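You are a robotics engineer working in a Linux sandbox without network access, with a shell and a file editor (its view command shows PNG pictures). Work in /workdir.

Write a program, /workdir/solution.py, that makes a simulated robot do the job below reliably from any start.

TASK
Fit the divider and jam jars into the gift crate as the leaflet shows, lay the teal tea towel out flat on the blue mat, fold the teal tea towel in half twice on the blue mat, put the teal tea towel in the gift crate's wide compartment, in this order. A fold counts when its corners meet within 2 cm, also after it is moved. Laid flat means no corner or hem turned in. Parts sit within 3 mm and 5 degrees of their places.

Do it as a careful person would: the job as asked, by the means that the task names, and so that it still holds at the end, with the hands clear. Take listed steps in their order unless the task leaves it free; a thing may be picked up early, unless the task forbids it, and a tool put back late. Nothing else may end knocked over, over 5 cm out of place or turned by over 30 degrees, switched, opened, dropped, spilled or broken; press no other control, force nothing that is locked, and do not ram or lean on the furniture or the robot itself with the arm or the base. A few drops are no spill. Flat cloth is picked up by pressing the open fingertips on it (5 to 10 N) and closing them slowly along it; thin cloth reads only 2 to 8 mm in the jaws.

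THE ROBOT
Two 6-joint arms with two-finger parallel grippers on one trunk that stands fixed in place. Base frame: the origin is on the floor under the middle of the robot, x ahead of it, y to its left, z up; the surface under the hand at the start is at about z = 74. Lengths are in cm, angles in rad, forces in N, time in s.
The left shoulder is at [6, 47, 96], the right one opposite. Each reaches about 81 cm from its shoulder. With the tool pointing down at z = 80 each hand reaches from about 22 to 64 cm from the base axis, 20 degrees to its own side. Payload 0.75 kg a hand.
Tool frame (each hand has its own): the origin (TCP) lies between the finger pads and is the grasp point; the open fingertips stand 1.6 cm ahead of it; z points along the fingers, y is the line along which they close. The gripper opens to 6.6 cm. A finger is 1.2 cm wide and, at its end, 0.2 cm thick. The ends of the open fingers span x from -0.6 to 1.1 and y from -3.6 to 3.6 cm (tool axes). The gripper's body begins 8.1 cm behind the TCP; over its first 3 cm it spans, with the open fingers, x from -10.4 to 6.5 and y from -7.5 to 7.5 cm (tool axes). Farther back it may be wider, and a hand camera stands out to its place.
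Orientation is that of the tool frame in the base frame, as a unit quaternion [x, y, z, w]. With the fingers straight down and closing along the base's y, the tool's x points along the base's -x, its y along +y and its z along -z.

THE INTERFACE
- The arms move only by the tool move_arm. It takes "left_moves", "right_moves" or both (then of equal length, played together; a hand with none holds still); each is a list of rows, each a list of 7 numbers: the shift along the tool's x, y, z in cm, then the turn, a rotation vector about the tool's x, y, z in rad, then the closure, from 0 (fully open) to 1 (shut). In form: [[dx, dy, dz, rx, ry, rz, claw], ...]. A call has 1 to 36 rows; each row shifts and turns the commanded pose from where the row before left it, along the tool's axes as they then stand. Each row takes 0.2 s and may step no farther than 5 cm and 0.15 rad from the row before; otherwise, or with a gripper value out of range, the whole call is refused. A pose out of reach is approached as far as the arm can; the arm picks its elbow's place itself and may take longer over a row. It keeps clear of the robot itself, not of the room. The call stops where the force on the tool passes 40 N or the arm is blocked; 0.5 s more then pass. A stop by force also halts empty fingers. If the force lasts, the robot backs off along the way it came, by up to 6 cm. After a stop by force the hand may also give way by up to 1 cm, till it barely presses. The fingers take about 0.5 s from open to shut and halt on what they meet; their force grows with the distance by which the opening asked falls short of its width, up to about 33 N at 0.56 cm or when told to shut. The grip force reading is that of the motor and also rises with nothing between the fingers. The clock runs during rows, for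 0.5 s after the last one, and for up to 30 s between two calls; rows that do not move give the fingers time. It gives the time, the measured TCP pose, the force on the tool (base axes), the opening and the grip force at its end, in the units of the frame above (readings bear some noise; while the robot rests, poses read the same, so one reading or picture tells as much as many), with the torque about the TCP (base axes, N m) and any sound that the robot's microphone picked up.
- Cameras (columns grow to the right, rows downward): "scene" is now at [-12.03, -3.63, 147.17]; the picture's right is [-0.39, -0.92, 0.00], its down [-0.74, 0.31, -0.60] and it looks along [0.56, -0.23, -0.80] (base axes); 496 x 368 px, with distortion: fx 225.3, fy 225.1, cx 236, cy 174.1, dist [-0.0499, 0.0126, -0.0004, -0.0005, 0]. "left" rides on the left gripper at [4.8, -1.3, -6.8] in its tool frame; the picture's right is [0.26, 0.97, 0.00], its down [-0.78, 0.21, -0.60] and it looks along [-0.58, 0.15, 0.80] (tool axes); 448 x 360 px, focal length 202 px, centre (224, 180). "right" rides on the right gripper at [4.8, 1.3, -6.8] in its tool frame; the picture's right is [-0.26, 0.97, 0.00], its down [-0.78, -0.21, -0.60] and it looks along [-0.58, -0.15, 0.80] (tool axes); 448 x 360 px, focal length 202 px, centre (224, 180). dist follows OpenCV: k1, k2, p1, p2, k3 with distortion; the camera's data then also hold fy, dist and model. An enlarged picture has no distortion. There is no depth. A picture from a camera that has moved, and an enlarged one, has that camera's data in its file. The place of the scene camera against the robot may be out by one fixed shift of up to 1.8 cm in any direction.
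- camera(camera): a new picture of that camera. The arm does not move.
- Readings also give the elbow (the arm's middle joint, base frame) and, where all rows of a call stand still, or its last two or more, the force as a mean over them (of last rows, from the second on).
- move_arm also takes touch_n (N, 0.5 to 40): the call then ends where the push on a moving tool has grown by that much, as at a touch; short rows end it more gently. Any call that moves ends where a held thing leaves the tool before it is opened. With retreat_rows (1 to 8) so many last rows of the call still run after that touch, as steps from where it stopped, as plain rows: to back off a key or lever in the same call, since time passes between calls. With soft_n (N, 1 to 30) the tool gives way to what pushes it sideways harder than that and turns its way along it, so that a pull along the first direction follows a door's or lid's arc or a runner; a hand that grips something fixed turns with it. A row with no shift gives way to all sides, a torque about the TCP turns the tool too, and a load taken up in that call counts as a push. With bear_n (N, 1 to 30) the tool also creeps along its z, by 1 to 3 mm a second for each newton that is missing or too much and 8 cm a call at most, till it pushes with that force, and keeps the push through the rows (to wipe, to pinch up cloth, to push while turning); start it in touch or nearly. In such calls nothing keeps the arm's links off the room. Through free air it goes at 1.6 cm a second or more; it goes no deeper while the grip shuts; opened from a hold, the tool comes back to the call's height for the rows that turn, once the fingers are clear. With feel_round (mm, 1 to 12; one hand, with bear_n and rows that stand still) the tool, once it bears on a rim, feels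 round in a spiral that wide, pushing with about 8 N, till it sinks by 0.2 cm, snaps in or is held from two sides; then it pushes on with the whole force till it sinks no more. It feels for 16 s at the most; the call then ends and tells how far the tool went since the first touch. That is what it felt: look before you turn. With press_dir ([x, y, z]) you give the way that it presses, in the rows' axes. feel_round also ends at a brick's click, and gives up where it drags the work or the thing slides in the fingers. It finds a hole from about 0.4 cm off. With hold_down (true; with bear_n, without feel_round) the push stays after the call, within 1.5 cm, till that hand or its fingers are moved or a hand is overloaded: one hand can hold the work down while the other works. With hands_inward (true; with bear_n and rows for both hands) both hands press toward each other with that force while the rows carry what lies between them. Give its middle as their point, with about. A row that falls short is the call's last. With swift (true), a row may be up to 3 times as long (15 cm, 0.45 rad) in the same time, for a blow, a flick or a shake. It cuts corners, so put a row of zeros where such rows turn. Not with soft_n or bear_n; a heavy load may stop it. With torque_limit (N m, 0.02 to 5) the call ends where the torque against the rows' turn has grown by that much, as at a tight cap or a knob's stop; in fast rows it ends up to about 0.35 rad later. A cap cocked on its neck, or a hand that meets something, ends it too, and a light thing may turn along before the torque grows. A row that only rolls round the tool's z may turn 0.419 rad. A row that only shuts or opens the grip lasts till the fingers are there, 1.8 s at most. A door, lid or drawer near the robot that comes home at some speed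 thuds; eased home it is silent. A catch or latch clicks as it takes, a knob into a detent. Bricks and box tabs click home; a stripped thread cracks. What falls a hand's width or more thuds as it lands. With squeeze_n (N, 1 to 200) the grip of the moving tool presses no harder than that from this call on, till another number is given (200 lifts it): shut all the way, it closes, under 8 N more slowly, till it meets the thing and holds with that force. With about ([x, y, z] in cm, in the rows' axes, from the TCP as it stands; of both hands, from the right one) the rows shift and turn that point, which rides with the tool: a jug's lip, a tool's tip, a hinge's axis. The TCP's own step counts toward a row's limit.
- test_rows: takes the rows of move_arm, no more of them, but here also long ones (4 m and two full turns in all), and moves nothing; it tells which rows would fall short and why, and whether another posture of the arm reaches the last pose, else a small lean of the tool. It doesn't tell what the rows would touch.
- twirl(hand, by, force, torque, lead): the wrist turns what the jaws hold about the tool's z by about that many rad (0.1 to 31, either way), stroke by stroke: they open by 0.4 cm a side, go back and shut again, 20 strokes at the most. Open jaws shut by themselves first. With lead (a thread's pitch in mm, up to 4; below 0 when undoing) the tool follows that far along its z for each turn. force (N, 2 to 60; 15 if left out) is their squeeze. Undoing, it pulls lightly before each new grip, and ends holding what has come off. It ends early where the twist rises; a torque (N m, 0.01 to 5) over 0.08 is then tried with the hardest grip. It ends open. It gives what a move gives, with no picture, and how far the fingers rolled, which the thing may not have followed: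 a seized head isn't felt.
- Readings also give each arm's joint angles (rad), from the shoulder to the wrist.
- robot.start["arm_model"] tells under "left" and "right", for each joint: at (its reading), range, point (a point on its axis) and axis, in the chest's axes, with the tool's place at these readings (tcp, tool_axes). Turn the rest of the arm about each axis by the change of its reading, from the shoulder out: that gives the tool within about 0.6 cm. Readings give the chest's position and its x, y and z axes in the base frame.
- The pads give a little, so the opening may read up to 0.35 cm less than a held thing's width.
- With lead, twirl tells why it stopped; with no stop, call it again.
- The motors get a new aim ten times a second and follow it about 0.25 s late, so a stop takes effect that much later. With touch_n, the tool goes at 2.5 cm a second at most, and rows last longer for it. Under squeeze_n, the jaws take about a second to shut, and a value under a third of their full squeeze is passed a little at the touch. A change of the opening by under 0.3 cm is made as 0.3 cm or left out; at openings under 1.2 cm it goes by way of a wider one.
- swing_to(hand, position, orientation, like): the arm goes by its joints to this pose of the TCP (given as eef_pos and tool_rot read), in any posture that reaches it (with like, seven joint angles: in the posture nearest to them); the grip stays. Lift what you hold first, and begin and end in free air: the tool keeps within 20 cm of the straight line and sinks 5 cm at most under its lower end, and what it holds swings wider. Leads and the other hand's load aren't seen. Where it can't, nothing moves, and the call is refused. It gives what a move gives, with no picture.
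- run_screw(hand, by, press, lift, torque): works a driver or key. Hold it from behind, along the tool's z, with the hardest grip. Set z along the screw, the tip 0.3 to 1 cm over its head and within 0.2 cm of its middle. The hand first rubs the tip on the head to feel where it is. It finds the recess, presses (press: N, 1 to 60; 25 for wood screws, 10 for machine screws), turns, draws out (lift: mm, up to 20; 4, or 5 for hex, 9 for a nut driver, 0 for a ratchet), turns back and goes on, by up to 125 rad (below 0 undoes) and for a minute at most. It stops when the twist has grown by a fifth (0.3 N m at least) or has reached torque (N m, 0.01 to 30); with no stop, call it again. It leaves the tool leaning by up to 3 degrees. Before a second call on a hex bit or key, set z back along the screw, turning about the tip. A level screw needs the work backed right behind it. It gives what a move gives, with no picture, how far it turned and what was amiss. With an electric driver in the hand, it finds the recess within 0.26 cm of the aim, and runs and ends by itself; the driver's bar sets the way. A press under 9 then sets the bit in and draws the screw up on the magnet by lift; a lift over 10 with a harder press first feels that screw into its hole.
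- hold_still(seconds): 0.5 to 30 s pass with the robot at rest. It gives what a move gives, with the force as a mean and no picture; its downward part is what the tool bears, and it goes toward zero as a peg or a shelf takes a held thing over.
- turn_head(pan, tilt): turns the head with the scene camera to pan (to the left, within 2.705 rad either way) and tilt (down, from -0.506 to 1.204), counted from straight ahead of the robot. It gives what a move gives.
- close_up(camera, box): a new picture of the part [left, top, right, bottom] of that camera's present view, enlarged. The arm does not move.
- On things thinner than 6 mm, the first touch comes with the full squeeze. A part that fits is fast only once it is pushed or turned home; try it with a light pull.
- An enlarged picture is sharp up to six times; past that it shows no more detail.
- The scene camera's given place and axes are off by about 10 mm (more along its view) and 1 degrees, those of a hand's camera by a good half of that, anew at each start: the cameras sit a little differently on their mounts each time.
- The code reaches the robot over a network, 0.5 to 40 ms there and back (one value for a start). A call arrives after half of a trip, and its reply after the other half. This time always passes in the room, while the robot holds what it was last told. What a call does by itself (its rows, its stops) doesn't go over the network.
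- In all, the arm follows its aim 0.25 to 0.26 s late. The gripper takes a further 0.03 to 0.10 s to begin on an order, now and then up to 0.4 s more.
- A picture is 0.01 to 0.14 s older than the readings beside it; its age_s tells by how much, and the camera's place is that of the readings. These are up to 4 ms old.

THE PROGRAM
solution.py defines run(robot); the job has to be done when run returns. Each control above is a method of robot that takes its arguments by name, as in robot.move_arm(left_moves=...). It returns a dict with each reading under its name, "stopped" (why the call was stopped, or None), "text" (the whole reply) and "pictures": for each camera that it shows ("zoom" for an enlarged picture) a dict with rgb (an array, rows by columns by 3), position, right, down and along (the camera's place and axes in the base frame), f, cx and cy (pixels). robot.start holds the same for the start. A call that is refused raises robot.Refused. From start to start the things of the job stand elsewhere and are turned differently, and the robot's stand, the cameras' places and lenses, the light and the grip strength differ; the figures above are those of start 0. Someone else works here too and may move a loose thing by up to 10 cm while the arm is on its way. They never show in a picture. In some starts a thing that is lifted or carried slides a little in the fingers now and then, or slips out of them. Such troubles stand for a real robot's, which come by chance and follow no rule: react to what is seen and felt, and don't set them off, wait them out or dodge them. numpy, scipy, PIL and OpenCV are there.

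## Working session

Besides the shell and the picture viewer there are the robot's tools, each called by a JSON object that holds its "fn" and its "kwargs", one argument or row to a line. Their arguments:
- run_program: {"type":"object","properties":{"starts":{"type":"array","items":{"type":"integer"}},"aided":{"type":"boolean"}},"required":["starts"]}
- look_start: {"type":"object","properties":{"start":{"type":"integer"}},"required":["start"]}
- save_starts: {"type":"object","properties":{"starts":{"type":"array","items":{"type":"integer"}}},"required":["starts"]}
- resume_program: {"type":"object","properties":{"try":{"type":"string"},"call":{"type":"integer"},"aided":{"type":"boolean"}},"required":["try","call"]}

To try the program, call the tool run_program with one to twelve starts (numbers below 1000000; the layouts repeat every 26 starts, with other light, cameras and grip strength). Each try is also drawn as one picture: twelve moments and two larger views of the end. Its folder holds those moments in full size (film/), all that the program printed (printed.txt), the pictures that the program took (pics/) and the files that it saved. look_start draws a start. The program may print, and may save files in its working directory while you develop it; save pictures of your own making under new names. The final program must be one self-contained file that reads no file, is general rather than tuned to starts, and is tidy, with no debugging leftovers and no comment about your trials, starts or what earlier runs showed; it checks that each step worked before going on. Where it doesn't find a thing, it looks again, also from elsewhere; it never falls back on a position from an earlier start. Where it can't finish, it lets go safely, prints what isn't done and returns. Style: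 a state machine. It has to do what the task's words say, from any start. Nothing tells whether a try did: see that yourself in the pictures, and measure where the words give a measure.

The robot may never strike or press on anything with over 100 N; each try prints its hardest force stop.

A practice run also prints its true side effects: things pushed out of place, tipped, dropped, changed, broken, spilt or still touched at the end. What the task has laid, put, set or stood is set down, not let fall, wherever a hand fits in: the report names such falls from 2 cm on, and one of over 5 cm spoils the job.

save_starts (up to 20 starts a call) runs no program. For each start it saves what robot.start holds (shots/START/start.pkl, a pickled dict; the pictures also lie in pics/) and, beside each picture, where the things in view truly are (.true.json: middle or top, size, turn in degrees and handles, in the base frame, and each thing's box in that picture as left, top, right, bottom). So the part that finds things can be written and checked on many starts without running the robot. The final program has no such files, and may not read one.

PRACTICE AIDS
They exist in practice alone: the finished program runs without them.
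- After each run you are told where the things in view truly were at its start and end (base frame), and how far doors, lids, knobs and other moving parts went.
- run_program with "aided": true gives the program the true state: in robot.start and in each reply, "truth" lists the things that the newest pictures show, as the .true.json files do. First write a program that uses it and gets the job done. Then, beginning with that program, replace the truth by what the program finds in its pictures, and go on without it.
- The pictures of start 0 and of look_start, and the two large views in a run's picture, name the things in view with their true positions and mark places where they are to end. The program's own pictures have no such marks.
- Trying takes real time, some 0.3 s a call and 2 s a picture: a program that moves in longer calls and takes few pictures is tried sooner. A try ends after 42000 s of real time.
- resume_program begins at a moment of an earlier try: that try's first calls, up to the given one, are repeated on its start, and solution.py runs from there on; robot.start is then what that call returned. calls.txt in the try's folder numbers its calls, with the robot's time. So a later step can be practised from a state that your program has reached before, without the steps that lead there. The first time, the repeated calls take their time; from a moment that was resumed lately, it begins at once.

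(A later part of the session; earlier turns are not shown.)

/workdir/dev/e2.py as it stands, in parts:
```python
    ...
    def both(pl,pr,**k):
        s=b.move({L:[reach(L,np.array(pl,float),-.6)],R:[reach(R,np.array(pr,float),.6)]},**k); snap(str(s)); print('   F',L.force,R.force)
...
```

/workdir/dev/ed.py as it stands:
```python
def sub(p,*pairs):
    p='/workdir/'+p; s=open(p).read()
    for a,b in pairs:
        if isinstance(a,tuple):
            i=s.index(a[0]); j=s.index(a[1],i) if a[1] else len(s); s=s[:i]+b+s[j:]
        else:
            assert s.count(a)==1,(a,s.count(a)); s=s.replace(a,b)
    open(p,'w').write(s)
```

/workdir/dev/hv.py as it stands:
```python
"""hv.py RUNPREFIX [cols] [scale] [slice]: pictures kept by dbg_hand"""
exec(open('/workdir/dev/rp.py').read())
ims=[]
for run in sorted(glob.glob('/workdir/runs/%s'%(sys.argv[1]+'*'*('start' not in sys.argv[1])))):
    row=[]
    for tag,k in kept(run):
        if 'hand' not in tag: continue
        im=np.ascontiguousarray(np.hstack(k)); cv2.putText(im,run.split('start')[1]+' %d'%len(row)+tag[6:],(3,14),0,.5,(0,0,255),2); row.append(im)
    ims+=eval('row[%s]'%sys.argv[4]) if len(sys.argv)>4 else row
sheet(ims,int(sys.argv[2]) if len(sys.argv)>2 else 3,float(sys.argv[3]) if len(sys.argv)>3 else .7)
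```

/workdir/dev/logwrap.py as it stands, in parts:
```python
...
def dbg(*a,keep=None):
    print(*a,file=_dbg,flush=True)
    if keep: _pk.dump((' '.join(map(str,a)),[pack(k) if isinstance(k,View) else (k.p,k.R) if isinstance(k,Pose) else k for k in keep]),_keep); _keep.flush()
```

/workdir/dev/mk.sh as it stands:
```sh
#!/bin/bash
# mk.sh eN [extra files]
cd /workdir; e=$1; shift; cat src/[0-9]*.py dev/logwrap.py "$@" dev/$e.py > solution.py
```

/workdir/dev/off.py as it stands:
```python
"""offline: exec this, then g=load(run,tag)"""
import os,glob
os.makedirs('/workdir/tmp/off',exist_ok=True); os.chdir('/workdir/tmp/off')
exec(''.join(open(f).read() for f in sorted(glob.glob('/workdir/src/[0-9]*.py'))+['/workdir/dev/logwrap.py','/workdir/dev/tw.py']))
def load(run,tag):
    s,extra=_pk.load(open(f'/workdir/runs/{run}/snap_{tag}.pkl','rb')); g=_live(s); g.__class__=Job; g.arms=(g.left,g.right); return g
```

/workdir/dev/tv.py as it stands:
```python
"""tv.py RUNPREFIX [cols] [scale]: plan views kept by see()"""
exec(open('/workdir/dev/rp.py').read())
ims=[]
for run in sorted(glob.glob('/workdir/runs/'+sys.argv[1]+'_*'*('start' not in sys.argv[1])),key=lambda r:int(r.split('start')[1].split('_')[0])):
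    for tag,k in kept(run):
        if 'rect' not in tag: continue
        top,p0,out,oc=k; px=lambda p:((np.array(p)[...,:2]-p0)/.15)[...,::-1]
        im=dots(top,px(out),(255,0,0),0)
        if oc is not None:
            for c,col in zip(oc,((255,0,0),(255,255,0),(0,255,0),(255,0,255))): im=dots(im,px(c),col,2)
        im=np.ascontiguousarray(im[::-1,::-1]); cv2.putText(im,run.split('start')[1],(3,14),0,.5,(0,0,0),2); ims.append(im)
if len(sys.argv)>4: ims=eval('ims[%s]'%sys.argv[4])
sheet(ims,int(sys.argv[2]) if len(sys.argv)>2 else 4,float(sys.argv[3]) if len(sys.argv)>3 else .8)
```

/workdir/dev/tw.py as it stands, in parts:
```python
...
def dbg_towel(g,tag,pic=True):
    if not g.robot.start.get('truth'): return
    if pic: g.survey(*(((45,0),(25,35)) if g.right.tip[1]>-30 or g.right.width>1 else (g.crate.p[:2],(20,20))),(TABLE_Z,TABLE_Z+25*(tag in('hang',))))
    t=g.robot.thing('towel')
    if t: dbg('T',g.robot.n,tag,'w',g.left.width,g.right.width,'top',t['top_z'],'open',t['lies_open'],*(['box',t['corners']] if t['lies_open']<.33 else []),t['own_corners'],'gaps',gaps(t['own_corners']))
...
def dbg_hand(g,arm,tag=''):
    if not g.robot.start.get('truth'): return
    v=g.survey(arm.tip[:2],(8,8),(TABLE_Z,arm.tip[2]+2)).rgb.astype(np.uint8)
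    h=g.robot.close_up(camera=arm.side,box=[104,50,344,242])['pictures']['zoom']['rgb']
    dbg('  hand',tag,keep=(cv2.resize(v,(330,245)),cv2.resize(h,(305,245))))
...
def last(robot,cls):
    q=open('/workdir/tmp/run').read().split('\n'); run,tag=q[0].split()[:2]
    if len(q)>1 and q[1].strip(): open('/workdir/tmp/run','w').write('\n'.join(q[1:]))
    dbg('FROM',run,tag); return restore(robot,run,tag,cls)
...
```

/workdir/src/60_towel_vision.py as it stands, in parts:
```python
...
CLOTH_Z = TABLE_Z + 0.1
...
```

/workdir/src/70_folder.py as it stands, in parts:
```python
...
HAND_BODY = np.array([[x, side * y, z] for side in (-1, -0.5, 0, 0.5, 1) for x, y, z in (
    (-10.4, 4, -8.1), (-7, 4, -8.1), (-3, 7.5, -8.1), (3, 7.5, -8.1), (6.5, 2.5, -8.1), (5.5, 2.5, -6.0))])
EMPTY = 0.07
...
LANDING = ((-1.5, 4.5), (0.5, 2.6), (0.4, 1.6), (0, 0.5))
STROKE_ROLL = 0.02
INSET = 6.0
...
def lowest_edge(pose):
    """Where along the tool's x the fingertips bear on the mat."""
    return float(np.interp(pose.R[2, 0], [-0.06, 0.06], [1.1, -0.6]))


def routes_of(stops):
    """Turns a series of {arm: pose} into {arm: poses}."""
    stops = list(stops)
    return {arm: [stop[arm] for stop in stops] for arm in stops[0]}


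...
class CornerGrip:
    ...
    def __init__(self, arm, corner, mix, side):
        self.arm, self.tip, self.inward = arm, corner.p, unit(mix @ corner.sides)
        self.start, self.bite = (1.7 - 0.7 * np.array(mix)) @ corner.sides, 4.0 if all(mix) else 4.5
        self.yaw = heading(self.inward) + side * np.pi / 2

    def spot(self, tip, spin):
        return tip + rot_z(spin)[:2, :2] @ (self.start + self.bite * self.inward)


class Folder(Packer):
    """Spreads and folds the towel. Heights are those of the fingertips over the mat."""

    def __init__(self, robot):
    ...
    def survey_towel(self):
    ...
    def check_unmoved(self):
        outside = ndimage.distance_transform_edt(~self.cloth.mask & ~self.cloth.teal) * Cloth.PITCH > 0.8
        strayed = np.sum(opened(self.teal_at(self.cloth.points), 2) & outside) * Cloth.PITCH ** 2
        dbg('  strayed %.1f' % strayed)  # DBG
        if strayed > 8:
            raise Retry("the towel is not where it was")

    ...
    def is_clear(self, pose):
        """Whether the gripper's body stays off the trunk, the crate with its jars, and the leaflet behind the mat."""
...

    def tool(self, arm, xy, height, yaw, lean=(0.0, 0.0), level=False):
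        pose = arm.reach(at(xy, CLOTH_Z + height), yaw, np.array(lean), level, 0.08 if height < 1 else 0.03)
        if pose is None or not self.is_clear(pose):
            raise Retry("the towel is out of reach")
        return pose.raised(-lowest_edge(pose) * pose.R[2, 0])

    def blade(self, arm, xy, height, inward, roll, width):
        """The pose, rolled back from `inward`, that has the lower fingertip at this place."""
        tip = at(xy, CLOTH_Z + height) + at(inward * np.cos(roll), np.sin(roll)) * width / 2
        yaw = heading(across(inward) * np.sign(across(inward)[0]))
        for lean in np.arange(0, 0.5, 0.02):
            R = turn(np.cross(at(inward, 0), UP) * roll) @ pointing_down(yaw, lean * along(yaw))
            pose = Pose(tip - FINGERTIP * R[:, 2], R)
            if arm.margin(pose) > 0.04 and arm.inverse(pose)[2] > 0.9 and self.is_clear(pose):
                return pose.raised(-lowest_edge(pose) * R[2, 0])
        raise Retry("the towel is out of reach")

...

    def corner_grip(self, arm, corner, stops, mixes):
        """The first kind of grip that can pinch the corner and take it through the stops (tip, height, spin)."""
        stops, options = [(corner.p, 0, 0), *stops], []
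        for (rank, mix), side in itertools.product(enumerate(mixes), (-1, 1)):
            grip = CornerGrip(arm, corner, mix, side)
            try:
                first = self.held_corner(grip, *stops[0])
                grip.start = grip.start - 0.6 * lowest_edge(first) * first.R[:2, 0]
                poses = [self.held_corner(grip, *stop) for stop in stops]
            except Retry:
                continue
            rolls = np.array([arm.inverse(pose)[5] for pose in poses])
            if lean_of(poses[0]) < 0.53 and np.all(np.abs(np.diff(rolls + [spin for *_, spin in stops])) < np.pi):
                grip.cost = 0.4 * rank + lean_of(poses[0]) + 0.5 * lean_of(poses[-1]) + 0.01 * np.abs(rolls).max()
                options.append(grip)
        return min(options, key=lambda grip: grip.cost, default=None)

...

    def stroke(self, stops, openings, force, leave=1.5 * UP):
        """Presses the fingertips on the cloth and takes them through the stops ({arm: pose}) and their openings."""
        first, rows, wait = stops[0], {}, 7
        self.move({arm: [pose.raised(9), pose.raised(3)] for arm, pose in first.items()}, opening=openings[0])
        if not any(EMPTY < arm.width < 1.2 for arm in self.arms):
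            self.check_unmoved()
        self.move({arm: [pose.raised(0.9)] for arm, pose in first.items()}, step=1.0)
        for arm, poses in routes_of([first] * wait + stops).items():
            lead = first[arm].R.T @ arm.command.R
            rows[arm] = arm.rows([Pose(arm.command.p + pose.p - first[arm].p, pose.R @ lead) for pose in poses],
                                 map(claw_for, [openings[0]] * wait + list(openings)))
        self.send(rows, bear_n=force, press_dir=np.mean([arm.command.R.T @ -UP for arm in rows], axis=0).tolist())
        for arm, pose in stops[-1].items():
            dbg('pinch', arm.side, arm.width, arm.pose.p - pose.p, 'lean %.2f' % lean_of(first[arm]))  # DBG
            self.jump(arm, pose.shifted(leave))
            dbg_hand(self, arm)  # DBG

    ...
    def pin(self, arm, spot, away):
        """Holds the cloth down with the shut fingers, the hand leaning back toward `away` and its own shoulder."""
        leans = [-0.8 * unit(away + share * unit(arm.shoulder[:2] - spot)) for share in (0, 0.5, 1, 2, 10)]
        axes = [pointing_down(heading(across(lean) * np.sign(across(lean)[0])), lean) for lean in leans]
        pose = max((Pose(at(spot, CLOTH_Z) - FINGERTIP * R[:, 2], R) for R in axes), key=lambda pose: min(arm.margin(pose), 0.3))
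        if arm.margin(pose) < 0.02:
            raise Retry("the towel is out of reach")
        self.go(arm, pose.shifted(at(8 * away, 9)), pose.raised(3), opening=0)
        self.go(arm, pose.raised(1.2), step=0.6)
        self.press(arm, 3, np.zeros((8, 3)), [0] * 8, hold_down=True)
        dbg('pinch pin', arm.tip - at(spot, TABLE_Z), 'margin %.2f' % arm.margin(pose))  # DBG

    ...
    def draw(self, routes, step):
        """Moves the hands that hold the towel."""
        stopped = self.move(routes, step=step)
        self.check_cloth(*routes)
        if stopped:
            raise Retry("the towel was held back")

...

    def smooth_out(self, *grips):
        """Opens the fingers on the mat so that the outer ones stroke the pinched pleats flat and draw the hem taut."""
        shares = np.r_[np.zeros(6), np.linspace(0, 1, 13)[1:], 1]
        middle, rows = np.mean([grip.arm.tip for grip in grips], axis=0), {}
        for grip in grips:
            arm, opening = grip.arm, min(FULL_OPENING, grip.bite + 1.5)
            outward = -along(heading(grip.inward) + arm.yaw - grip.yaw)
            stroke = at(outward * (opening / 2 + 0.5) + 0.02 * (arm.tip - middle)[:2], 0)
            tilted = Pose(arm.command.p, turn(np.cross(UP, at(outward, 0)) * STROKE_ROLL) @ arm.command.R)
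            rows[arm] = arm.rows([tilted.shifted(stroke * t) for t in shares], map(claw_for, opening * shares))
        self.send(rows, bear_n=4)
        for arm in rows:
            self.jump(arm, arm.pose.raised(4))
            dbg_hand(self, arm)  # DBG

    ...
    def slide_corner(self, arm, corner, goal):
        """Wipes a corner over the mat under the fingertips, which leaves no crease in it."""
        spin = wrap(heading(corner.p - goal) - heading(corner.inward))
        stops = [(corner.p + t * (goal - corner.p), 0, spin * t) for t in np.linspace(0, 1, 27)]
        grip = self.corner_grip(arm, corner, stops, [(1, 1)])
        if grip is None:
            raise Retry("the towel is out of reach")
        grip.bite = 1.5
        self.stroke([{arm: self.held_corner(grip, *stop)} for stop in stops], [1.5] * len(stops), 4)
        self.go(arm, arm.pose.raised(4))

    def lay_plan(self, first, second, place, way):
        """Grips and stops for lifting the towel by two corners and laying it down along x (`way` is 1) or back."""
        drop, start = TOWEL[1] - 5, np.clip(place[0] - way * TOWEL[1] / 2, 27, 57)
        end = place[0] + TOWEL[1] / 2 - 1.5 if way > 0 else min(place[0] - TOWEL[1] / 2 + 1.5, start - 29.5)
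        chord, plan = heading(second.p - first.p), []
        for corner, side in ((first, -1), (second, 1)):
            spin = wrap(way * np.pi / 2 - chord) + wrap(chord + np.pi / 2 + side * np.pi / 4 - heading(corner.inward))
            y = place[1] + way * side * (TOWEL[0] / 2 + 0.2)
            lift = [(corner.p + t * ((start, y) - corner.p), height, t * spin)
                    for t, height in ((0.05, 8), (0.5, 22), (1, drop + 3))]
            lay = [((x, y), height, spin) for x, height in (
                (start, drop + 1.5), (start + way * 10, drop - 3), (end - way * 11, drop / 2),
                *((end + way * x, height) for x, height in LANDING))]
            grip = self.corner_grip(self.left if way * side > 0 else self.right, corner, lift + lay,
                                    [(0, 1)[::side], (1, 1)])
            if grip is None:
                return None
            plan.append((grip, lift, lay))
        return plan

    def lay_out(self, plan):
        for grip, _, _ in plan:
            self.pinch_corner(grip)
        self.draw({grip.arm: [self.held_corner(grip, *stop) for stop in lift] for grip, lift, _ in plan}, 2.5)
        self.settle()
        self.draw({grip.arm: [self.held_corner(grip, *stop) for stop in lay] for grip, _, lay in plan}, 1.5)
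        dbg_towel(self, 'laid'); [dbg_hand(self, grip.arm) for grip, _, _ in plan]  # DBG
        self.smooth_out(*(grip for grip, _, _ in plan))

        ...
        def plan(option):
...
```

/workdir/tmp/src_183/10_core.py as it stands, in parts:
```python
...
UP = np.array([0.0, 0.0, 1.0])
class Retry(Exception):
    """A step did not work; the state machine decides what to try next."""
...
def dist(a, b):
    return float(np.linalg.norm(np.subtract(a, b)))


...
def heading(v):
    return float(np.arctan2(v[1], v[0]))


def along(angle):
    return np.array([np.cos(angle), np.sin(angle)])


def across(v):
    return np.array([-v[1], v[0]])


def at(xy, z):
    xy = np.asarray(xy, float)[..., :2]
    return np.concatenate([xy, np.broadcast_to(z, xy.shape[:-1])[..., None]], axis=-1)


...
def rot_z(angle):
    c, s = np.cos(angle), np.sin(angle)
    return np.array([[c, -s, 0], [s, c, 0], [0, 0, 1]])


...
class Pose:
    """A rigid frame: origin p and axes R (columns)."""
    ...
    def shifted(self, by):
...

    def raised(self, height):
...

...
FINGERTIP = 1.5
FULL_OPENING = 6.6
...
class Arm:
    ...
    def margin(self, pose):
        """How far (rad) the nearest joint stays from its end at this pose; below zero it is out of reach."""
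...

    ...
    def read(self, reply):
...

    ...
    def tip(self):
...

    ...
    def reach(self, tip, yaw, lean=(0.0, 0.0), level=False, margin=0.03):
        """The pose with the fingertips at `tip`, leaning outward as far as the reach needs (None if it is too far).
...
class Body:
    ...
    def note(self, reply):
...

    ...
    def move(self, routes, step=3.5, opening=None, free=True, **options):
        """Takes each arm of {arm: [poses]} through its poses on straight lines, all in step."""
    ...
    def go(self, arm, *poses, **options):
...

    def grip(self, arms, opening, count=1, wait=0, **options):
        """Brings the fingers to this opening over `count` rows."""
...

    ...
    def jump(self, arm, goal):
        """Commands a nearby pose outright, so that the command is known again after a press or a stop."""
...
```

```bash
cd /workdir && cat dev/f2.sh; for s in 13 22 16 17 15 9 19; do echo == $s; sed -n '/STATE second_fold/,$p' runs/185_start$s/dbg.txt | grep -E "^T [0-9]+ (see|stowed|down|hang|held|lifted)|behind|inset|crept|RETRY|^pinch 0" | sed -E 's/ w .* open [0-9.]+ / /; s/box \[\[[^]]*\], \[[^]]*\], \[[^]]*\], \[[^]]*\]\]//; s/, /,/g; s/\[\[.*\]\] gaps/gaps/' | tr '\n' ';' | cut -c1-1300; echo; done
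```

```text
#!/bin/bash
# f2.sh RUNGLOB: fold 2 and stow summary
for d in /workdir/runs/$1*; do echo == ${d##*/}; sed -n '/STATE second_fold/,$p' $d/dbg.txt | grep -E "${2:-RETRY|pinch|inset|behind 0.[1-9]|behind 1|T .* (see|held|lifted|dragged|stowed)|edges}" | sed -E 's/np.float64//g; s/, 74\.[0-3]\]/]/g; s/, /,/g; s/box \[\[[^ ]*\]\] //; s/top .* open [0-9.]+ //; s/^T [0-9]+ //' | cut -c1-150; done
== 13
pinch 0.24 [36.6  18.19 74.93];T 260 held gaps [0.2,0.2];  behind 0.05;T 265 lifted gaps [0.4,0.2];  inset 6.6 lip 4.7 [-0. -1.];  crept [0.  0.5] [29.76 -3.96];  crept [0.   0.05] [29.76 -3.91];T 275 down  gaps [5.0,0.3,8.3,4.1,8.0,4.4];T 282 see  gaps [0.4,0.3,1.0,1.4,1.0,1.3];pinch 0.41 [36.08 -1.5  75.08];T 302 held  gaps [0.9,0.8,2.7,1.6,2.1,2.1];  behind 0.00;T 307 lifted  gaps [0.3,3.8,4.4,1.6,1.5,4.2];T 313 hang  gaps [0.3,1.0,2.3,1.7,1.5,2.4];T 315 down  gaps [1.0,3.3,4.2,1.8,1.4,3.7];T 321 stowed  gaps [0.3,0.2,1.8,1.5,1.7,1.6];

== 22
pinch 0.24 [35.72 14.59 74.56];T 271 held gaps [0.7,0.4];  behind 0.00;T 276 lifted gaps [0.9,0.4];  inset 6.5 lip 3.8 [ 0. -1.];  crept [-0.   0.1] [29.35 -5.22];  crept [-0.   0.1] [29.35 -5.12];T 286 down  gaps [3.1,0.4,6.3,4.3,5.9,4.6];T 293 see  gaps [0.8,0.4,1.8,2.2,1.8,2.2];pinch 0.35 [36.41 -3.89 75.13];T 313 held  gaps [0.7,0.7,2.7,2.3,2.4,2.5];  behind 0.00;T 318 lifted  gaps [0.5,4.9,5.3,2.4,2.2,5.0];T 324 hang  gaps [0.4,4.5,5.2,2.3,1.9,5.1];T 326 down  gaps [2.3,1.0,4.6,2.3,3.6,3.2];T 332 stowed  gaps [0.2,0.2,1.9,1.9,1.8,2.0];

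== 16
pinch 0.16 [35.85 17.12 74.76];T 292 held gaps [0.7,0.3];  behind 0.93;T 297 lifted gaps [7.7,0.4];RETRY second_fold the fingers missed a layer of the towel;T 305 see gaps [0.4,0.4];pinch 0.28 [35.22 16.77 74.81];T 322 held gaps [4.6,0.4];  behind 0.00;T 327 lifted gaps [3.7,0.3];  inset 6.4 lip 5.2 [ 0.01 -1.  ];  crept [-0.   0.3] [29.44 -3.78];  crept [-0.  0.] [29.44 -3.78];T 337 down  gaps [4.4,0.3,6.5,5.1,6.3,5.4];T 344 see  gaps [1.3,0.4,2.4,2.5,2.2,2.5];pinch 0.47 [35.61 -0.26 75.1 ];T 364 held  gaps [0.4,1.7,3.2,2.7,2.3,3.3];  behind 0.00;T 369 lifted  gaps [0.3,2.8,3.8,2.7,2.5,3.9];T 375 hang  gaps [0.5,2.1,3.1,2.7,2.2,3.4];T 377 down  gaps [0.5,0.5,2.8,2.7,2.3,3.3];T 383 stowed  gaps [2.5,0.2,2.3,2.1,2.1,2.2];

== 17
pinch 0.24 [36.52 14.48 74.85];T 305 held gaps [0.5,0.2];  behind 0.00;T 310 lifted gaps [0.6,0.2];  inset 6.7 lip 4.0 [ 0. -1.];  crept [ 0.  -0.1] [29.82 -5.23];  crept [-0.  0.] [29.82 -5.23];T 320 down  gaps [3.5,0.3,4.7,2.6,4.7,2.8];T 327 see  gaps [0.3,0.2,3.2,2.9,3.1,3.0];pinch 0.34 [36.02 -3.88 74.97];T 347 held  gaps [0.7,0.3,3.7,2.9,3.4,3.1];  behind 0.94;T 352 lifted  gaps [1.0,12.7,3.0,3.8];RETRY put_away the fingers missed a layer of the towel;T 360 see  gaps [0.5,1.6,4.4,2.7,2.9,4.1];pinch 0.29 [36.6  -7.4  74.95];T 380 held  gaps [0.6,1.3,3.9,2.3,2.6,3.5];  behind 0.52;T 385 lifted  gaps [0.9,12.8,2.5,3.0,14.8];RETRY put_away the fingers missed a layer of the towel;T 393 see  gaps [0.4,1.9,4.7,2.8,2.8,4.7];

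== 15
pinch 0.23 [35.69 14.53 74.67];T 362 held gaps [0.3,0.4];  behind 0.02;T 367 lifted gaps [0.9,0.4];  inset 6.3 lip 4.0 [-0. -1.];  crept [0.  0.1] [29.34 -4.99];  crept [-0.  -0.1] [29.34 -5.09];T 377 down  gaps [3.2,0.4,5.4,3.7,5.6,3.8];T 384 see  gaps [1.8,0.4,1.2,2.6,0.9,2.9];

== 9
pinch 0.24 [36.65 14.92 75.04];T 263 held gaps [0.6,0.3];  behind 0.01;T 268 lifted gaps [0.9,0.3];  inset 7.0 lip 5.5 [-0.01 -1.  ];  crept [0. 0.] [29.54 -3.61];  crept [0. 0.] [29.54 -3.61];T 278 down  gaps [0.4,0.3,4.6,4.2,4.3,4.5];T 285 see  gaps [0.9,0.3,0.8,0.8,0.5,0.9];pinch 0.45 [35.65  0.67 75.07];T 305 held  gaps [0.7,1.4,3.2,1.9,2.0,2.9];  behind 0.00;T 310 lifted  gaps [0.5,2.6,3.7,1.6,1.3,3.7];T 316 hang  gaps [0.7,2.3,2.9,1.4,0.8,3.2];T 318 down  gaps [0.4,2.0,3.9,2.1,2.0,4.0];T 324 stowed  gaps [0.4,0.5,1.1,1.0,0.7,1.5];

== 19
pinch 0.25 [36.1  13.98 75.21];T 265 held gaps [0.9,0.3];  behind 0.00;T 270 lifted gaps [1.2,0.2];  inset 6.1 lip 5.7 [-0.02 -1.  ];  crept [0.   0.15] [29.13 -3.24];  crept [0. 0.] [29.13 -3.24];T 280 down  gaps [2.6,0.2,6.7,4.9,6.5,5.1];T 287 see  gaps [1.1,0.3,1.1,0.5,0.7,0.4];pinch 0.48 [35.01  0.25 75.11];T 307 held  gaps [1.3,0.3,3.8,2.5,3.5,2.8];  behind 0.00;T 312 lifted  gaps [1.2,1.1,2.1,0.8,1.2,1.9];T 318 hang  gaps [1.0,1.0,2.2,1.0,1.5,1.9];T 320 down  gaps [0.7,2.3,3.6,1.0,1.4,3.2];T 326 stowed  gaps [0.8,0.5,0.8,0.5,0.8,1.0];
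```

```bash
cd /workdir && python3 dev/tv.py 185_start15 5 0.55; grep -E "STATE spread|pinch|RETRY" runs/185_start15/dbg.txt | head -30 | cut -c1-100
```

```text
STATE spread 189
pinch left 1.45 [0.1  0.41 0.16] lean 0.00
STATE spread 200
pinch right 0.23 [ 0.71 -0.32  0.07] lean 0.16
pinch left 3.95 [-0.28 -1.87  1.58] lean 0.40
RETRY spread the towel is not in the fingers
STATE spread 220
pinch right 0.21 [0.68 0.37 0.08] lean 0.22
pinch left 3.99 [-0.27 -1.94  1.38] lean 0.42
RETRY spread the towel is not in the fingers
STATE spread 240
pinch right 0.23 [0.8  0.43 0.06] lean 0.28
pinch left 3.99 [-0.46 -1.79  1.39] lean 0.42
RETRY spread the towel is not in the fingers
STATE spread 260
pinch right 0.21 [ 0.5  -0.18  0.06] lean 0.30
pinch left 0.17 [ 0.48 -1.84 -0.02] lean 0.42
STATE spread 293
pinch left 0.23 [ 0.27 -0.67  0.18] lean 0.01
pinch right 0.25 [-0.36  0.07  0.1 ] lean 0.01
pinch left 0.25 [ 0.02 -0.02  0.16] lean 0.00
pinch right 0.27 [0.05 0.1  0.07] lean 0.00
pinch left 6.03 [-0.17  0.59  0.1 ] lean 0.25
pinch pin [0.2  0.31 0.29] margin 0.13
pinch 0.23 [35.69 14.53 74.67]
```

View /workdir/tmp/m.png

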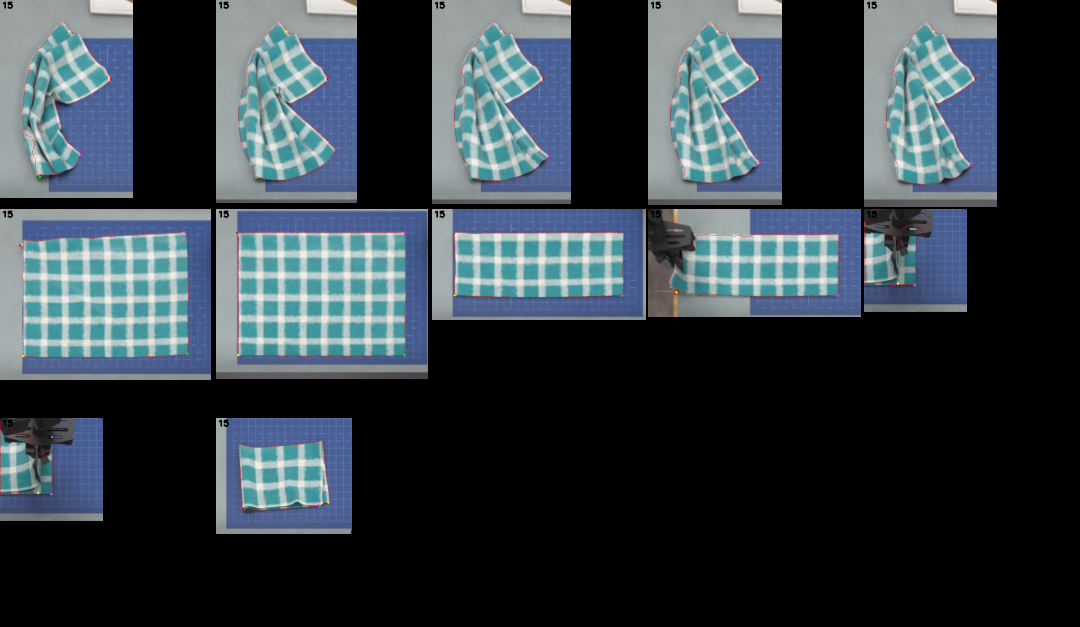

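```bash
cd /workdir && python3 - <<'E'
import pickle
f=open('runs/185_start15/log.pkl','rb'); n=-1
while True:
    try: name,k,r,t=pickle.load(f); n+=1
    except EOFError: break
    if 207<=n<=213 and name=='move_arm': print(n,[x for x in k],r['stopped'],r['left_eef_pos'],r['left_ft_force'],r['text'][:330].replace('\n',' | ') if 'bear_n' in k else '')
E
for s in 13 22 16 17 15 9 19; do echo == $s; sed -n '/STATE second_fold/,/STATE put_away/p' runs/185_start$s/dbg.txt | grep -E "^T [0-9]+ (see|down|dragged|rolled)|inset" | sed -E 's/ w .* open [0-9.]+ / /; s/box \[\[[^]]*\], \[[^]]*\], \[[^]]*\], \[[^]]*\]\]//; s/, /,/g; s/ gaps.*//' | awk '!/rolled/ || !s++'; done
```

```text
208 ['left_moves'] None [49.72, 16.66, 89.15] [-12.3, 11.2, -1.3] 
209 ['left_moves'] None [54.84, 5.23, 78.44] [4.4, -3.7, 4.4] 
210 ['left_moves'] None [54.87, 5.05, 77.38] [-18.8, 17.6, 4.3] 
211 ['left_moves', 'bear_n', 'press_dir'] None [54.9, 5.03, 77.34] [-14.0, 14.1, 4.7] time_s: 310.4 | left_eef_pos: [54.9, 5.03, 77.34] | left_tool_rot: [0.97, -0.123, 0.207, 0.004] | left_ft_force: [-14.0, 14.1, 4.7] | left_torque: [0.22, 0.25, 0.07] | left_width: 3.95 | left_finger_force: 0.1 | left_joint angles: [0.784, 1.077, 0.0, 0.812, -0.305, 0.932, -2.468] | left_elbow: [26.69, 26.3, 105.02] | left hand out of reach, appro
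== 13
T 269 dragged [[30.4,38.3,78.1],[30.6,38.2,78.3],[30.2,-4.5,74.3],[30.0,-4.7,74.1]]
  inset 6.6 lip 4.7 [-0. -1.]
T 271 rolled  [[29.9,3.0,80.9],[30.0,0.6,81.0],[30.2,-4.0,74.3],[30.0,-4.2,74.1]]
T 275 down  [[30.8,2.7,78.6],[30.3,-2.2,78.0],[30.2,-4.0,74.3],[30.0,-4.2,74.1]]
T 282 see  [[30.3,-5.8,74.5],[30.5,-6.1,74.4],[30.1,-4.8,74.3],[29.9,-5.0,74.1]]
== 22
T 280 dragged [[29.4,38.0,77.9],[30.0,38.1,78.4],[29.5,-5.1,74.3],[29.3,-5.4,74.1]]
  inset 6.5 lip 3.8 [ 0. -1.]
T 282 rolled  [[29.2,0.6,80.9],[29.5,-0.2,81.2],[29.5,-4.9,74.3],[29.3,-5.2,74.1]]
T 286 down  [[29.6,-0.1,77.8],[29.7,-3.2,78.2],[29.5,-4.9,74.3],[29.3,-5.2,74.1]]
T 293 see  [[30.1,-8.0,74.7],[30.5,-8.4,74.2],[29.5,-6.4,74.3],[29.2,-6.6,74.1]]
== 16
T 305 see [[29.9,20.9,74.1],[29.7,20.6,74.2],[30.6,-24.4,74.3],[30.5,-24.7,74.1]]
T 331 dragged [[30.0,38.3,77.5],[31.2,36.7,79.9],[30.4,-3.8,74.3],[30.3,-4.0,74.1]]
  inset 6.4 lip 5.2 [ 0.01 -1.  ]
T 333 rolled  [[30.2,3.9,79.7],[31.2,1.6,81.7],[30.4,-3.4,74.3],[30.3,-3.7,74.1]]
T 337 down  [[30.9,2.6,74.4],[31.2,-0.1,77.9],[31.1,-3.7,74.3],[30.9,-3.9,74.1]]
T 344 see  [[32.0,-5.0,75.9],[32.6,-5.7,75.0],[30.8,-4.1,74.3],[30.6,-4.4,74.1]]
== 17
T 314 dragged [[29.9,38.7,77.5],[30.2,38.5,77.8],[29.9,-5.2,74.3],[29.9,-5.1,74.1]]
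  inset 6.7 lip 4.0 [ 0. -1.]
T 316 rolled  [[29.4,-1.3,79.7],[29.7,-1.5,80.0],[29.9,-5.1,74.3],[29.9,-4.9,74.1]]
T 320 down  [[29.9,-1.7,77.7],[30.7,-5.0,76.8],[30.0,-4.9,74.3],[30.0,-4.7,74.1]]
T 327 see  [[30.1,-8.1,74.3],[30.2,-7.9,74.1],[29.8,-5.0,74.3],[29.8,-4.9,74.1]]
== 15
T 371 dragged [[29.7,39.2,77.5],[30.1,38.9,78.2],[29.1,-5.0,74.3],[29.2,-4.7,74.1]]
  inset 6.3 lip 4.0 [-0. -1.]
T 373 rolled  [[29.2,1.2,80.8],[29.5,-0.2,81.4],[29.1,-4.9,74.3],[29.2,-4.6,74.1]]
T 377 down  [[29.3,-0.3,77.1],[29.8,-3.4,77.6],[29.7,-5.1,74.3],[29.8,-4.8,74.1]]
T 384 see  [[30.3,-7.5,74.5],[31.0,-9.1,74.1],[29.9,-6.7,74.3],[30.0,-6.4,74.1]]
== 9
T 272 dragged [[30.5,39.4,78.2],[31.2,39.0,78.6],[29.7,-3.6,74.3],[29.6,-3.7,74.1]]
  inset 7.0 lip 5.5 [-0.01 -1.  ]
T 274 rolled  [[29.5,1.6,80.4],[30.0,1.7,81.2],[29.7,-3.3,74.3],[29.6,-3.5,74.1]]
T 278 down  [[29.9,-0.9,77.8],[30.3,-1.1,77.8],[29.8,-3.4,74.3],[29.7,-3.6,74.1]]
T 285 see  [[29.8,-2.9,74.7],[30.4,-3.6,74.5],[29.7,-3.2,74.3],[29.6,-3.4,74.1]]
== 19
T 274 dragged [[30.2,39.2,77.9],[30.8,38.9,78.7],[29.3,-3.0,74.2],[29.4,-3.3,74.1]]
  inset 6.1 lip 5.7 [-0.02 -1.  ]
T 276 rolled  [[29.2,3.0,80.5],[29.8,2.3,80.8],[29.3,-2.8,74.2],[29.4,-3.1,74.1]]
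T 280 down  [[29.1,2.5,77.8],[29.9,0.0,78.1],[29.4,-2.9,74.2],[29.5,-3.1,74.1]]
T 287 see  [[29.1,-3.2,74.6],[29.7,-4.1,74.4],[29.3,-3.8,74.2],[29.4,-4.1,74.1]]
```

```bash
cd /workdir && python3 - <<'E'
import pickle,glob,re
for d in sorted(glob.glob('runs/185_*')+glob.glob('runs/168_*')):
    f=open(d+'/log.pkl','rb'); n=-1
    while True:
        try: name,k,r,t=pickle.load(f); n+=1
        except EOFError: break
        for l in r.get('text','').split('\n'):
            if 'reach' in l or 'short' in l:
                s='left' if 'left' in l else 'right'
                print(d[5:],n,'bear' if 'bear_n' in k else '',l[:150],r[s+'_joint angles'][1:4:2])
E
sed -n '281,287p' runs/185_start22/calls.txt
```

```text
185_start15 210  left hand out of reach, approached as far as the arm can: row 2 (row 2: the arm would meet the other arm; short by 0.7 cm and 0.0 rad) [1.077, 0.812]
185_start15 211 bear left hand out of reach, approached as far as the arm can: row 1 (row 1: the arm would meet the robot's body; short by 0.0 cm and 0.0 rad) [1.077, 0.812]
185_start15 230  left hand out of reach, approached as far as the arm can: row 2 (row 2: the arm would meet the other arm; short by 0.6 cm and 0.0 rad) [1.075, 0.826]
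185_start15 231 bear left hand out of reach, approached as far as the arm can: row 1 (row 1: the arm would meet the robot's body; short by 0.0 cm and 0.0 rad) [1.077, 0.826]
185_start15 250  left hand out of reach, approached as far as the arm can: row 3 (row 3: the arm would meet the other arm; short by 0.6 cm and 0.017 rad) [1.072, 0.836]
185_start15 251 bear left hand out of reach, approached as far as the arm can: row 1 (row 1: the arm would meet the robot's body; short by 0.0 cm and 0.0 rad) [1.072, 0.836]
281 422.1 s move_arm
282 422.1 s close_up
283 423.1 s move_arm
284 423.1 s close_up
285 424.5 s move_arm
286 424.5 s close_up
287 424.5 s close_up
```

```bash
cd /workdir && python3 - <<'E'
exec(open('/workdir/dev/off.py').read())
import pickle
for d in sorted(glob.glob('/workdir/runs/185_*')+glob.glob('/workdir/runs/168_*')):
    f=open(d+'/log.pkl','rb'); n=-1; out=[]
    while True:
        try: name,k,r,t=pickle.load(f); n+=1
        except EOFError: break
        if name!='move_arm': continue
        P=[Pose(r[s+'_eef_pos'],Rotation.from_quat(r[s+'_tool_rot']).as_matrix()) for s in('left','right')]
        B=np.r_[HAND_BODY,HAND_BODY-[0,0,6]]
        dd=np.linalg.norm(P[0](B)[:,None]-P[1](B),axis=-1).min()
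        if dd<9 and 'bear_n' in k: out.append((n,round(float(dd),1),[round(heading(-p.R[:,0]),1) for p in P],round(dist(P[0].p,P[1].p))))
    print(d[14:],out)
E
```

```text
168_start0 [(199, 7.3, [-0.8, 1.0], 28)]
168_start1 [(205, 6.9, [-0.8, 1.0], 27)]
168_start10 [(211, 5.8, [-1.3, 0.1], 21)]
168_start11 [(257, 6.6, [-0.9, 1.1], 27)]
168_start12 [(215, 6.2, [-1.1, 1.1], 25)]
168_start2 [(255, 7.3, [-0.8, 0.9], 28)]
168_start3 [(206, 6.9, [-1.0, 1.2], 26)]
168_start4 [(243, 7.4, [-0.9, 0.9], 28)]
168_start5 [(216, 6.2, [-1.0, 1.0], 25)]
168_start6 [(218, 6.4, [-0.9, 1.0], 27)]
168_start7 []
168_start8 []
185_start13 [(201, 6.9, [-1.0, 1.0], 26), (256, 4.9, [0.0, -0.5], 5), (298, 5.4, [0.0, 0.1], 5)]
185_start14 [(236, 7.2, [-0.8, 0.1], 25)]
185_start15 [(211, 0.7, [2.9, 1.0], 22), (231, 1.8, [2.9, 0.7], 24), (251, 2.5, [2.9, 0.6], 25), (271, 5.8, [2.9, 0.7], 27), (358, 5.8, [-0.0, -0.3], 6)]
185_start16 [(233, 8.0, [-0.8, 0.9], 28), (288, 4.8, [-0.0, -0.4], 5), (318, 4.7, [-0.0, -0.4], 5), (360, 6.8, [0.0, 0.0], 6)]
185_start17 [(246, 4.5, [-1.0, 0.2], 25), (301, 7.9, [0.1, -0.4], 7), (343, 8.5, [0.1, -0.1], 7), (376, 8.2, [0.1, -0.1], 7)]
185_start18 [(229, 8.2, [-0.8, 0.9], 29)]
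185_start19 [(205, 5.1, [-1.1, 1.0], 24), (261, 5.8, [-0.0, -0.4], 6), (303, 7.4, [0.0, 0.0], 7)]
185_start20 [(220, 8.4, [-0.8, 1.0], 28)]
185_start21 []
185_start22 [(212, 7.4, [-0.7, 1.1], 28), (267, 6.8, [0.0, -0.3], 7), (309, 7.3, [0.1, 0.1], 6)]
185_start23 [(208, 7.9, [-0.7, 1.1], 28)]
185_start9 [(203, 8.1, [-0.8, 1.1], 27), (259, 5.4, [0.0, -0.4], 6), (301, 6.7, [0.0, 0.0], 6)]
```

```bash
cd /workdir && python3 - <<'E'
exec(open('/workdir/dev/ed.py').read())
sub('src/70_folder.py',
(('''    def tool(self, arm, xy''','''    def blade('''),
'''    def tool(self, arm, xy, height, yaw, lean=(0.0, 0.0), level=False):
        """The pose that has the fingertips at this place, pitched about the closing line if something is in its way."""
        for pitch in sorted(np.linspace(-0.25, 0.25, 11), key=abs):
            pose = arm.reach(at(xy, CLOTH_Z + height), yaw, lean + pitch * along(yaw), level, 0.08 if height < 1 else 0.03)
            if pose and self.is_clear(pose):
                return pose.raised(-lowest_edge(pose) * pose.R[2, 0])
        raise Retry("the towel is out of reach")

'''),
('''    def corner_grip(self, arm, corner, stops, mixes):
        """The first kind of grip that can pinch the corner and take it through the stops (tip, height, spin)."""''',
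'''    def corner_grips(self, arm, corner, stops, mixes):
        """The grips that can pinch the corner and take it through the stops (tip, height, spin), the best first."""'''),
('''                options.append(grip)
        return min(options, key=lambda grip: grip.cost, default=None)''',
'''                grip.body = poses[0](np.r_[HAND_BODY, HAND_BODY - 6 * UP])
                options.append(grip)
        return sorted(options, key=lambda grip: grip.cost)'''),
('''        grip = self.corner_grip(arm, corner, stops, [(1, 1)])
        if grip is None:
            raise Retry("the towel is out of reach")
        grip.bite = 1.5
''','''        grips = self.corner_grips(arm, corner, stops, [(1, 1)])
        if not grips:
            raise Retry("the towel is out of reach")
        grip, grip.bite = grips[0], 1.5
'''),
('''        chord, plan = heading(second.p - first.p), []''','''        chord, options = heading(second.p - first.p), []'''),
(('''            grip = self.corner_grip(self.left if''','''    def lay_out('''),
'''            grips = self.corner_grips(self.left if way * side > 0 else self.right, corner, lift + lay,
                                      [(0, 1)[::side], (1, 1)])
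            options.append([(grip, lift, lay) for grip in grips])
        return min(itertools.product(*options), key=lambda plan: plan[0][0].cost_beside(plan[1][0]), default=None)

'''),
('''        return tip + rot_z(spin)[:2, :2] @ (self.start + self.bite * self.inward)
''','''        return tip + rot_z(spin)[:2, :2] @ (self.start + self.bite * self.inward)

    def cost_beside(self, other):
        gap = np.linalg.norm(self.body[:, None] - other.body, axis=-1).min()
        return self.cost + other.cost + max(0, 4.5 - gap)
'''),
('''        self.yaw = heading(self.inward) + side * np.pi / 2
''','''        self.yaw = heading(self.inward) + side * np.pi / 2
        self.cost = self.body = None
'''),
(('''        pose = max((Pose(at(spot, CLOTH_Z)''','''        self.go(arm, pose.shifted(at(8 * away, 9))'''),
'''        for spot in spot + np.outer(np.arange(0, 7), away):
            pose = max((Pose(at(spot, CLOTH_Z) - FINGERTIP * R[:, 2], R) for R in axes), key=lambda p: min(arm.margin(p), 0.3))
            if arm.margin(pose) > 0.02:
                break
        else:
            raise Retry("the towel is out of reach")
'''),
('''    def smooth_out(self''','''    def press_off(self, arm, spot, way):
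        """Holds the cloth down at `spot` with the rear fingertip, while the other one opens out from under its end."""
        shut = self.tool(arm, spot, 0, heading(across(way)), RELEASE_ROLL * way)
        ahead = shut.R[:, 1] * np.sign(shut.R[:2, 1] @ way)
        openings = FULL_OPENING * np.r_[np.linspace(0, 1, 10), 1]
        self.bear_through([{arm: shut.shifted(ahead * width / 2)} for width in openings], openings, 3, 3 * UP)

    def smooth_out(self'''),
('''STROKE_ROLL = 0.02''','''STROKE_ROLL, RELEASE_ROLL = 0.02, 0.05'''),
(('''    def stroke(self''','''        for arm, poses in routes_of([first] * wait'''),
'''    def stroke(self, stops, openings, force, leave=1.5 * UP):
        """Brings the fingertips over the first of the stops ({arm: pose}), and strokes the cloth along them."""
        self.move({arm: [pose.raised(9), pose.raised(3)] for arm, pose in stops[0].items()}, opening=openings[0])
        if not any(EMPTY < arm.width < 1.2 for arm in self.arms):
            self.check_unmoved()
        self.bear_through(stops, openings, force, leave)

    def bear_through(self, stops, openings, force, leave):
        """Presses the fingertips down, takes them through the stops and their openings, and lifts them by `leave`."""
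        first, rows, wait = stops[0], {}, 7
        self.move({arm: [pose.raised(0.9)] for arm, pose in first.items()}, step=1.0)
'''))
E
cat > dev/u2.py <<'E'
def run(robot):
    A=open('/workdir/tmp/run').readline().split()[2:]
    g,_=last(robot,Job); g.note(robot.start); arm=g.left; arm.claw=1.0; g.right.command=g.right.reading; g.right.claw=1.0; g.jump(arm,arm.pose)
    way=np.array([0,-1.]); end=np.array([arm.tip[0],float(A[0])]); dbg('T end',end,arm.tip)
    g.draw({arm:[g.tool(arm,end,1.5,0,0.05*way)]},1.0); dbg_towel(g,'down'); dbg_hand(g,arm)
    g.press_off(arm,end,way)
    g.survey_towel()
E
printf '185_start22 254 -1.5\n185_start17 288 -1.43\n185_start9 246 1.7\n' > tmp/run; grep "STATE second" runs/185_start{22,17,9}/dbg.txt; bash dev/mk.sh u2 dev/tw.py
```

```text
runs/185_start22/dbg.txt:STATE second_fold 254
runs/185_start17/dbg.txt:STATE second_fold 288
runs/185_start9/dbg.txt:STATE second_fold 246
```

{"fn": "resume_program", "kwargs": {
  "try": "185_start22",
  "call": 284,
  "aided": true
}}

```text
start 22: the program ran to its end; ended at 436 s after 13 calls; force stops 0; side effects: none; picture: runs/186_start22/film.png
truly, at the start (base frame, cm): crate divider middle [41.5, -48.3, 77.0], turned 91.0 degrees; strawberry jam jar middle [36.9, -36.6, 78.0], turned 91.0 degrees; quince jam jar middle [32.7, -43.1, 78.0], turned 91.0 degrees; gooseberry jam jar middle [45.9, -36.4, 78.0], turned 91.0 degrees; rhubarb jam jar middle [50.3, -42.9, 78.0], turned 91.0 degrees; blackberry jam jar middle [41.5, -43.0, 78.0], turned 91.0 degrees; teal tea towel middle [42.3, 21.4, 75.4], its own corners [[56.6, 10.0, 74.1], [62.8, 26.0, 74.1], [23.8, 15.1, 74.1], [35.0, 8.0, 74.1]], 37% lying open; blue mat top [45.0, -7.0, 74.0],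 turned -90.0 degrees; gift crate middle [41.5, -45.8, 76.1], turned 91.0 degrees
truly, at the end (base frame, cm): crate divider middle [41.5, -53.7, 77.0], turned 91.0 degrees; strawberry jam jar middle [52.3, -57.1, 78.0], turned 91.0 degrees; quince jam jar middle [47.0, -57.3, 78.0], turned 91.0 degrees; gooseberry jam jar middle [41.6, -57.4, 78.0], turned 91.0 degrees; rhubarb jam jar middle [36.4, -57.3, 78.0], turned 91.0 degrees; blackberry jam jar middle [31.2, -57.6, 78.0], turned 90.0 degrees; teal tea towel middle [36.7, 3.8, 74.5], its own corners [[29.6, -2.6, 77.9], [31.0, -8.4, 74.1], [28.4, -5.5, 74.3], [28.2, -5.7, 74.1]], 27% lying open; blue mat top [45.0, -7.0, 74.0], turned -90.0 degrees; gift crate's wide compartment top [41.5, -42.6, 74.6], turned 91.0 degrees; gift crate middle [41.5, -46.2, 76.1], turned 91.0 degrees
```

```bash
cd /workdir; cat runs/186*/printed.txt | tail; grep -E "^T|pinch|edges" runs/186*/dbg.txt | sed -E 's/box \[\[[^]]*\], \[[^]]*\], \[[^]]*\], \[[^]]*\]\]//' | cut -c1-200; cat > dev/both.sh <<'E'
#!/bin/bash
# both.sh RUN: plan views over hand views
cd /workdir; python3 dev/tv.py $1 4 ${2:-0.9} $4; cp tmp/m.png tmp/m1.png; python3 dev/hv.py $1 2 ${3:-0.8} $5; python3 - <<'F'
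import cv2,numpy as np
a,b=cv2.imread('/workdir/tmp/m1.png'),cv2.imread('/workdir/tmp/m.png')
def crop(x):
    m=x.max(axis=2)>0; return x[:np.flatnonzero(m.any(1))[-1]+1,:np.flatnonzero(m.any(0))[-1]+1]
a,b=crop(a),crop(b); w=max(a.shape[1],b.shape[1])
cv2.imwrite('/workdir/tmp/m.png',np.vstack([np.pad(x,((0,0),(0,w-x.shape[1]),(0,0))) for x in(a,b)]))
F
E
bash dev/both.sh 186_start22
```

```text
T end [35.93 -1.5 ] [35.93 -0.77 79.24]
T 3 down w 0.22 0.0 top 78.1 open 0.24  [[30.3, 1.3, 77.5], [30.0, -1.9, 77.7], [28.6, -5.0, 74.3], [28.4, -5.2, 74.1]] gaps [3.2, 0.3, 7.6, 4.8, 7.3, 5.1]
pinch left 6.59 [ 0.17 -0.11  0.49] lean 0.11
T 13 see w 6.59 0.0 top 78.1 open 0.27  [[29.6, -2.6, 77.9], [31.0, -8.4, 74.1], [28.4, -5.5, 74.3], [28.2, -5.7, 74.1]] gaps [7.1, 0.3, 5.1, 3.9, 4.8, 3.9]
  edges [16.8 17.5] [22.8 20.5] 1.9
```

View /workdir/tmp/m.png

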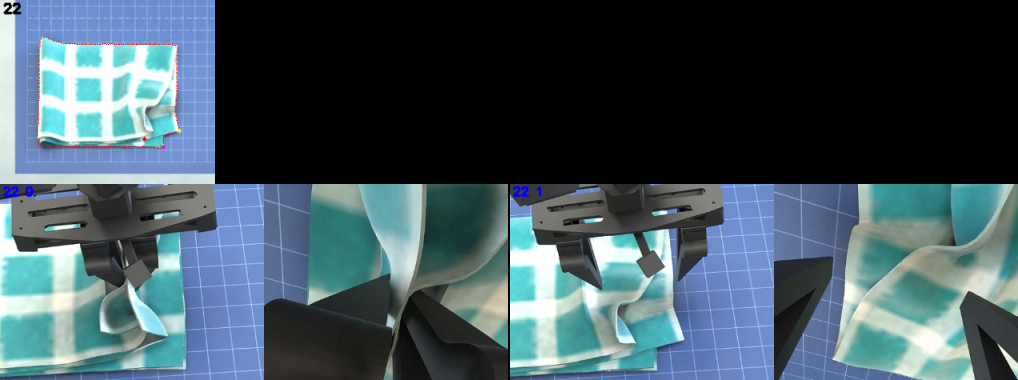

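```bash
cd /workdir && sed -n '/def fold_crosswise/,/# -- stowing/p' tmp/src_166/70_folder.py | grep -v DBG; sed -n '/def pinch_hem/,/def check_cloth/p' tmp/src_166/70_folder.py | head -30; for s in 0 1 2 3 4 5 6 7 11 12; do echo -n "$s: "; sed -n '/STATE second_fold/,/STATE put_away/p' runs/168_start$s/dbg.txt | grep -E "^T [0-9]+ (see)|behind|RETRY|^pinch" | sed -E 's/ w .* open [0-9.]+ / /; s/box \[\[[^]]*\], \[[^]]*\], \[[^]]*\], \[[^]]*\]\]//; s/, /,/g; s/\[\[.*\]\] gaps/gaps/; s/(pinch left [0-9.]+).*/\1/' | tr '\n' ';' | cut -c1-400; echo; done; python3 dev/hv.py "185_start1[67]" 2 0.8 > /dev/null; grep -c "  hand" runs/185_start16/dbg.txt; grep -n -E "  hand|STATE (second|put)" runs/185_start16/dbg.txt | awk '/hand/{n++} /STATE/{print n, $0}'
```

```text
    def fold_crosswise(self):
        """Draws the strip to the left, so that the left hand can reach its other end, and rolls it back over itself."""
        arm, inset, height = self.left, 6.5, 5.0
        middle, way, size = self.lying()
        near, far = self.cloth.quad(way)[0]
        spot = far + unit(near - far) * (TOWEL[1] / 2 - inset) + LIP * way
        self.pinch(arm, spot, way, heading(across(way)), LIP + 2, 3, 0.35)
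        self.check_cloth(arm)
        start = np.array([spot[0], size[0] - LIP - 4])
        self.draw({arm: [self.tool(arm, start, 1.5, 0.0)]}, 2.5)
        self.sight_cloth(middle + start - spot, size[::-1] / 2 + 6)
        corner = self.cloth.quad(self.lying()[1])[1, 0]
        way = unit(corner + inset * across(way) - start)
        end = corner + inset * across(way) - 2.2 * way

        def roll_to(stops, step):
            self.draw({arm: [self.tool(arm, xy, z, heading(across(way)), -trail * way) for xy, z, trail in stops]}, step)

        roll_to([(start + 1.5 * way, 0.7 * height, 0.2), (start + 5 * way, height, 0.5), (start + 15 * way, height, 0.5),
                 (end - 10 * way, height, 0.4), (end - 2 * way, height, 0.3)], 1.5)
        for _ in range(4):
            self.sight_cloth(corner + inset * across(way), (14, 14))
            crept = self.cloth.reach_along(corner + np.outer(np.arange(1, 5, 0.5), across(way)), way) * way
            corner, end = corner + crept, end + crept
            if (end - arm.tip[:2]) @ way < 1.3:
                break
            roll_to([(end - 0.8 * way, height, 0.3)], 1.0)
        roll_to([(end, 1.2, 0.3)], 1.0)
        self.slip_off([arm], way)

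    # -- stowing
0: pinch left 0.5;  behind 0.00;T 267 see  gaps [0.5,0.5,0.4,0.7,0.4,0.5];

1: pinch left 0.74;  behind 0.00;T 401 see  gaps [0.3,1.7,1.9];

2: pinch left 0.75;  behind 0.00;T 323 see  gaps [0.5,0.1,0.6,0.5,0.5,0.5];

3: pinch left 0.65;  behind 0.00;T 275 see  gaps [1.1,0.4,0.5,1.2,0.3,1.0];

4: pinch left 0.7;  behind 0.00;T 311 see  gaps [0.9,0.4,0.7,0.7,0.5,0.5];

5: pinch left 0.65;  behind 0.00;T 286 see  gaps [4.0,0.7,3.0,4.7,2.7,4.3];

6: pinch left 0.69;  behind 0.00;T 286 see  gaps [0.5,0.3,0.6,0.5,0.5,0.4];

7: pinch left 0.73;  behind 0.00;T 336 see  gaps [0.5,0.2,0.4,0.3,0.4,0.6];

11: pinch left 0.7;  behind 0.00;T 325 see  gaps [1.0,0.4,0.8,0.9,0.5,0.7];

12: pinch left 0.59;  behind 0.00;T 283 see  gaps [0.6,0.4,0.7,0.5,0.6,0.5];

24
9 135:STATE second_fold 275
13 155:STATE second_fold 305
18 185:STATE put_away 344
```

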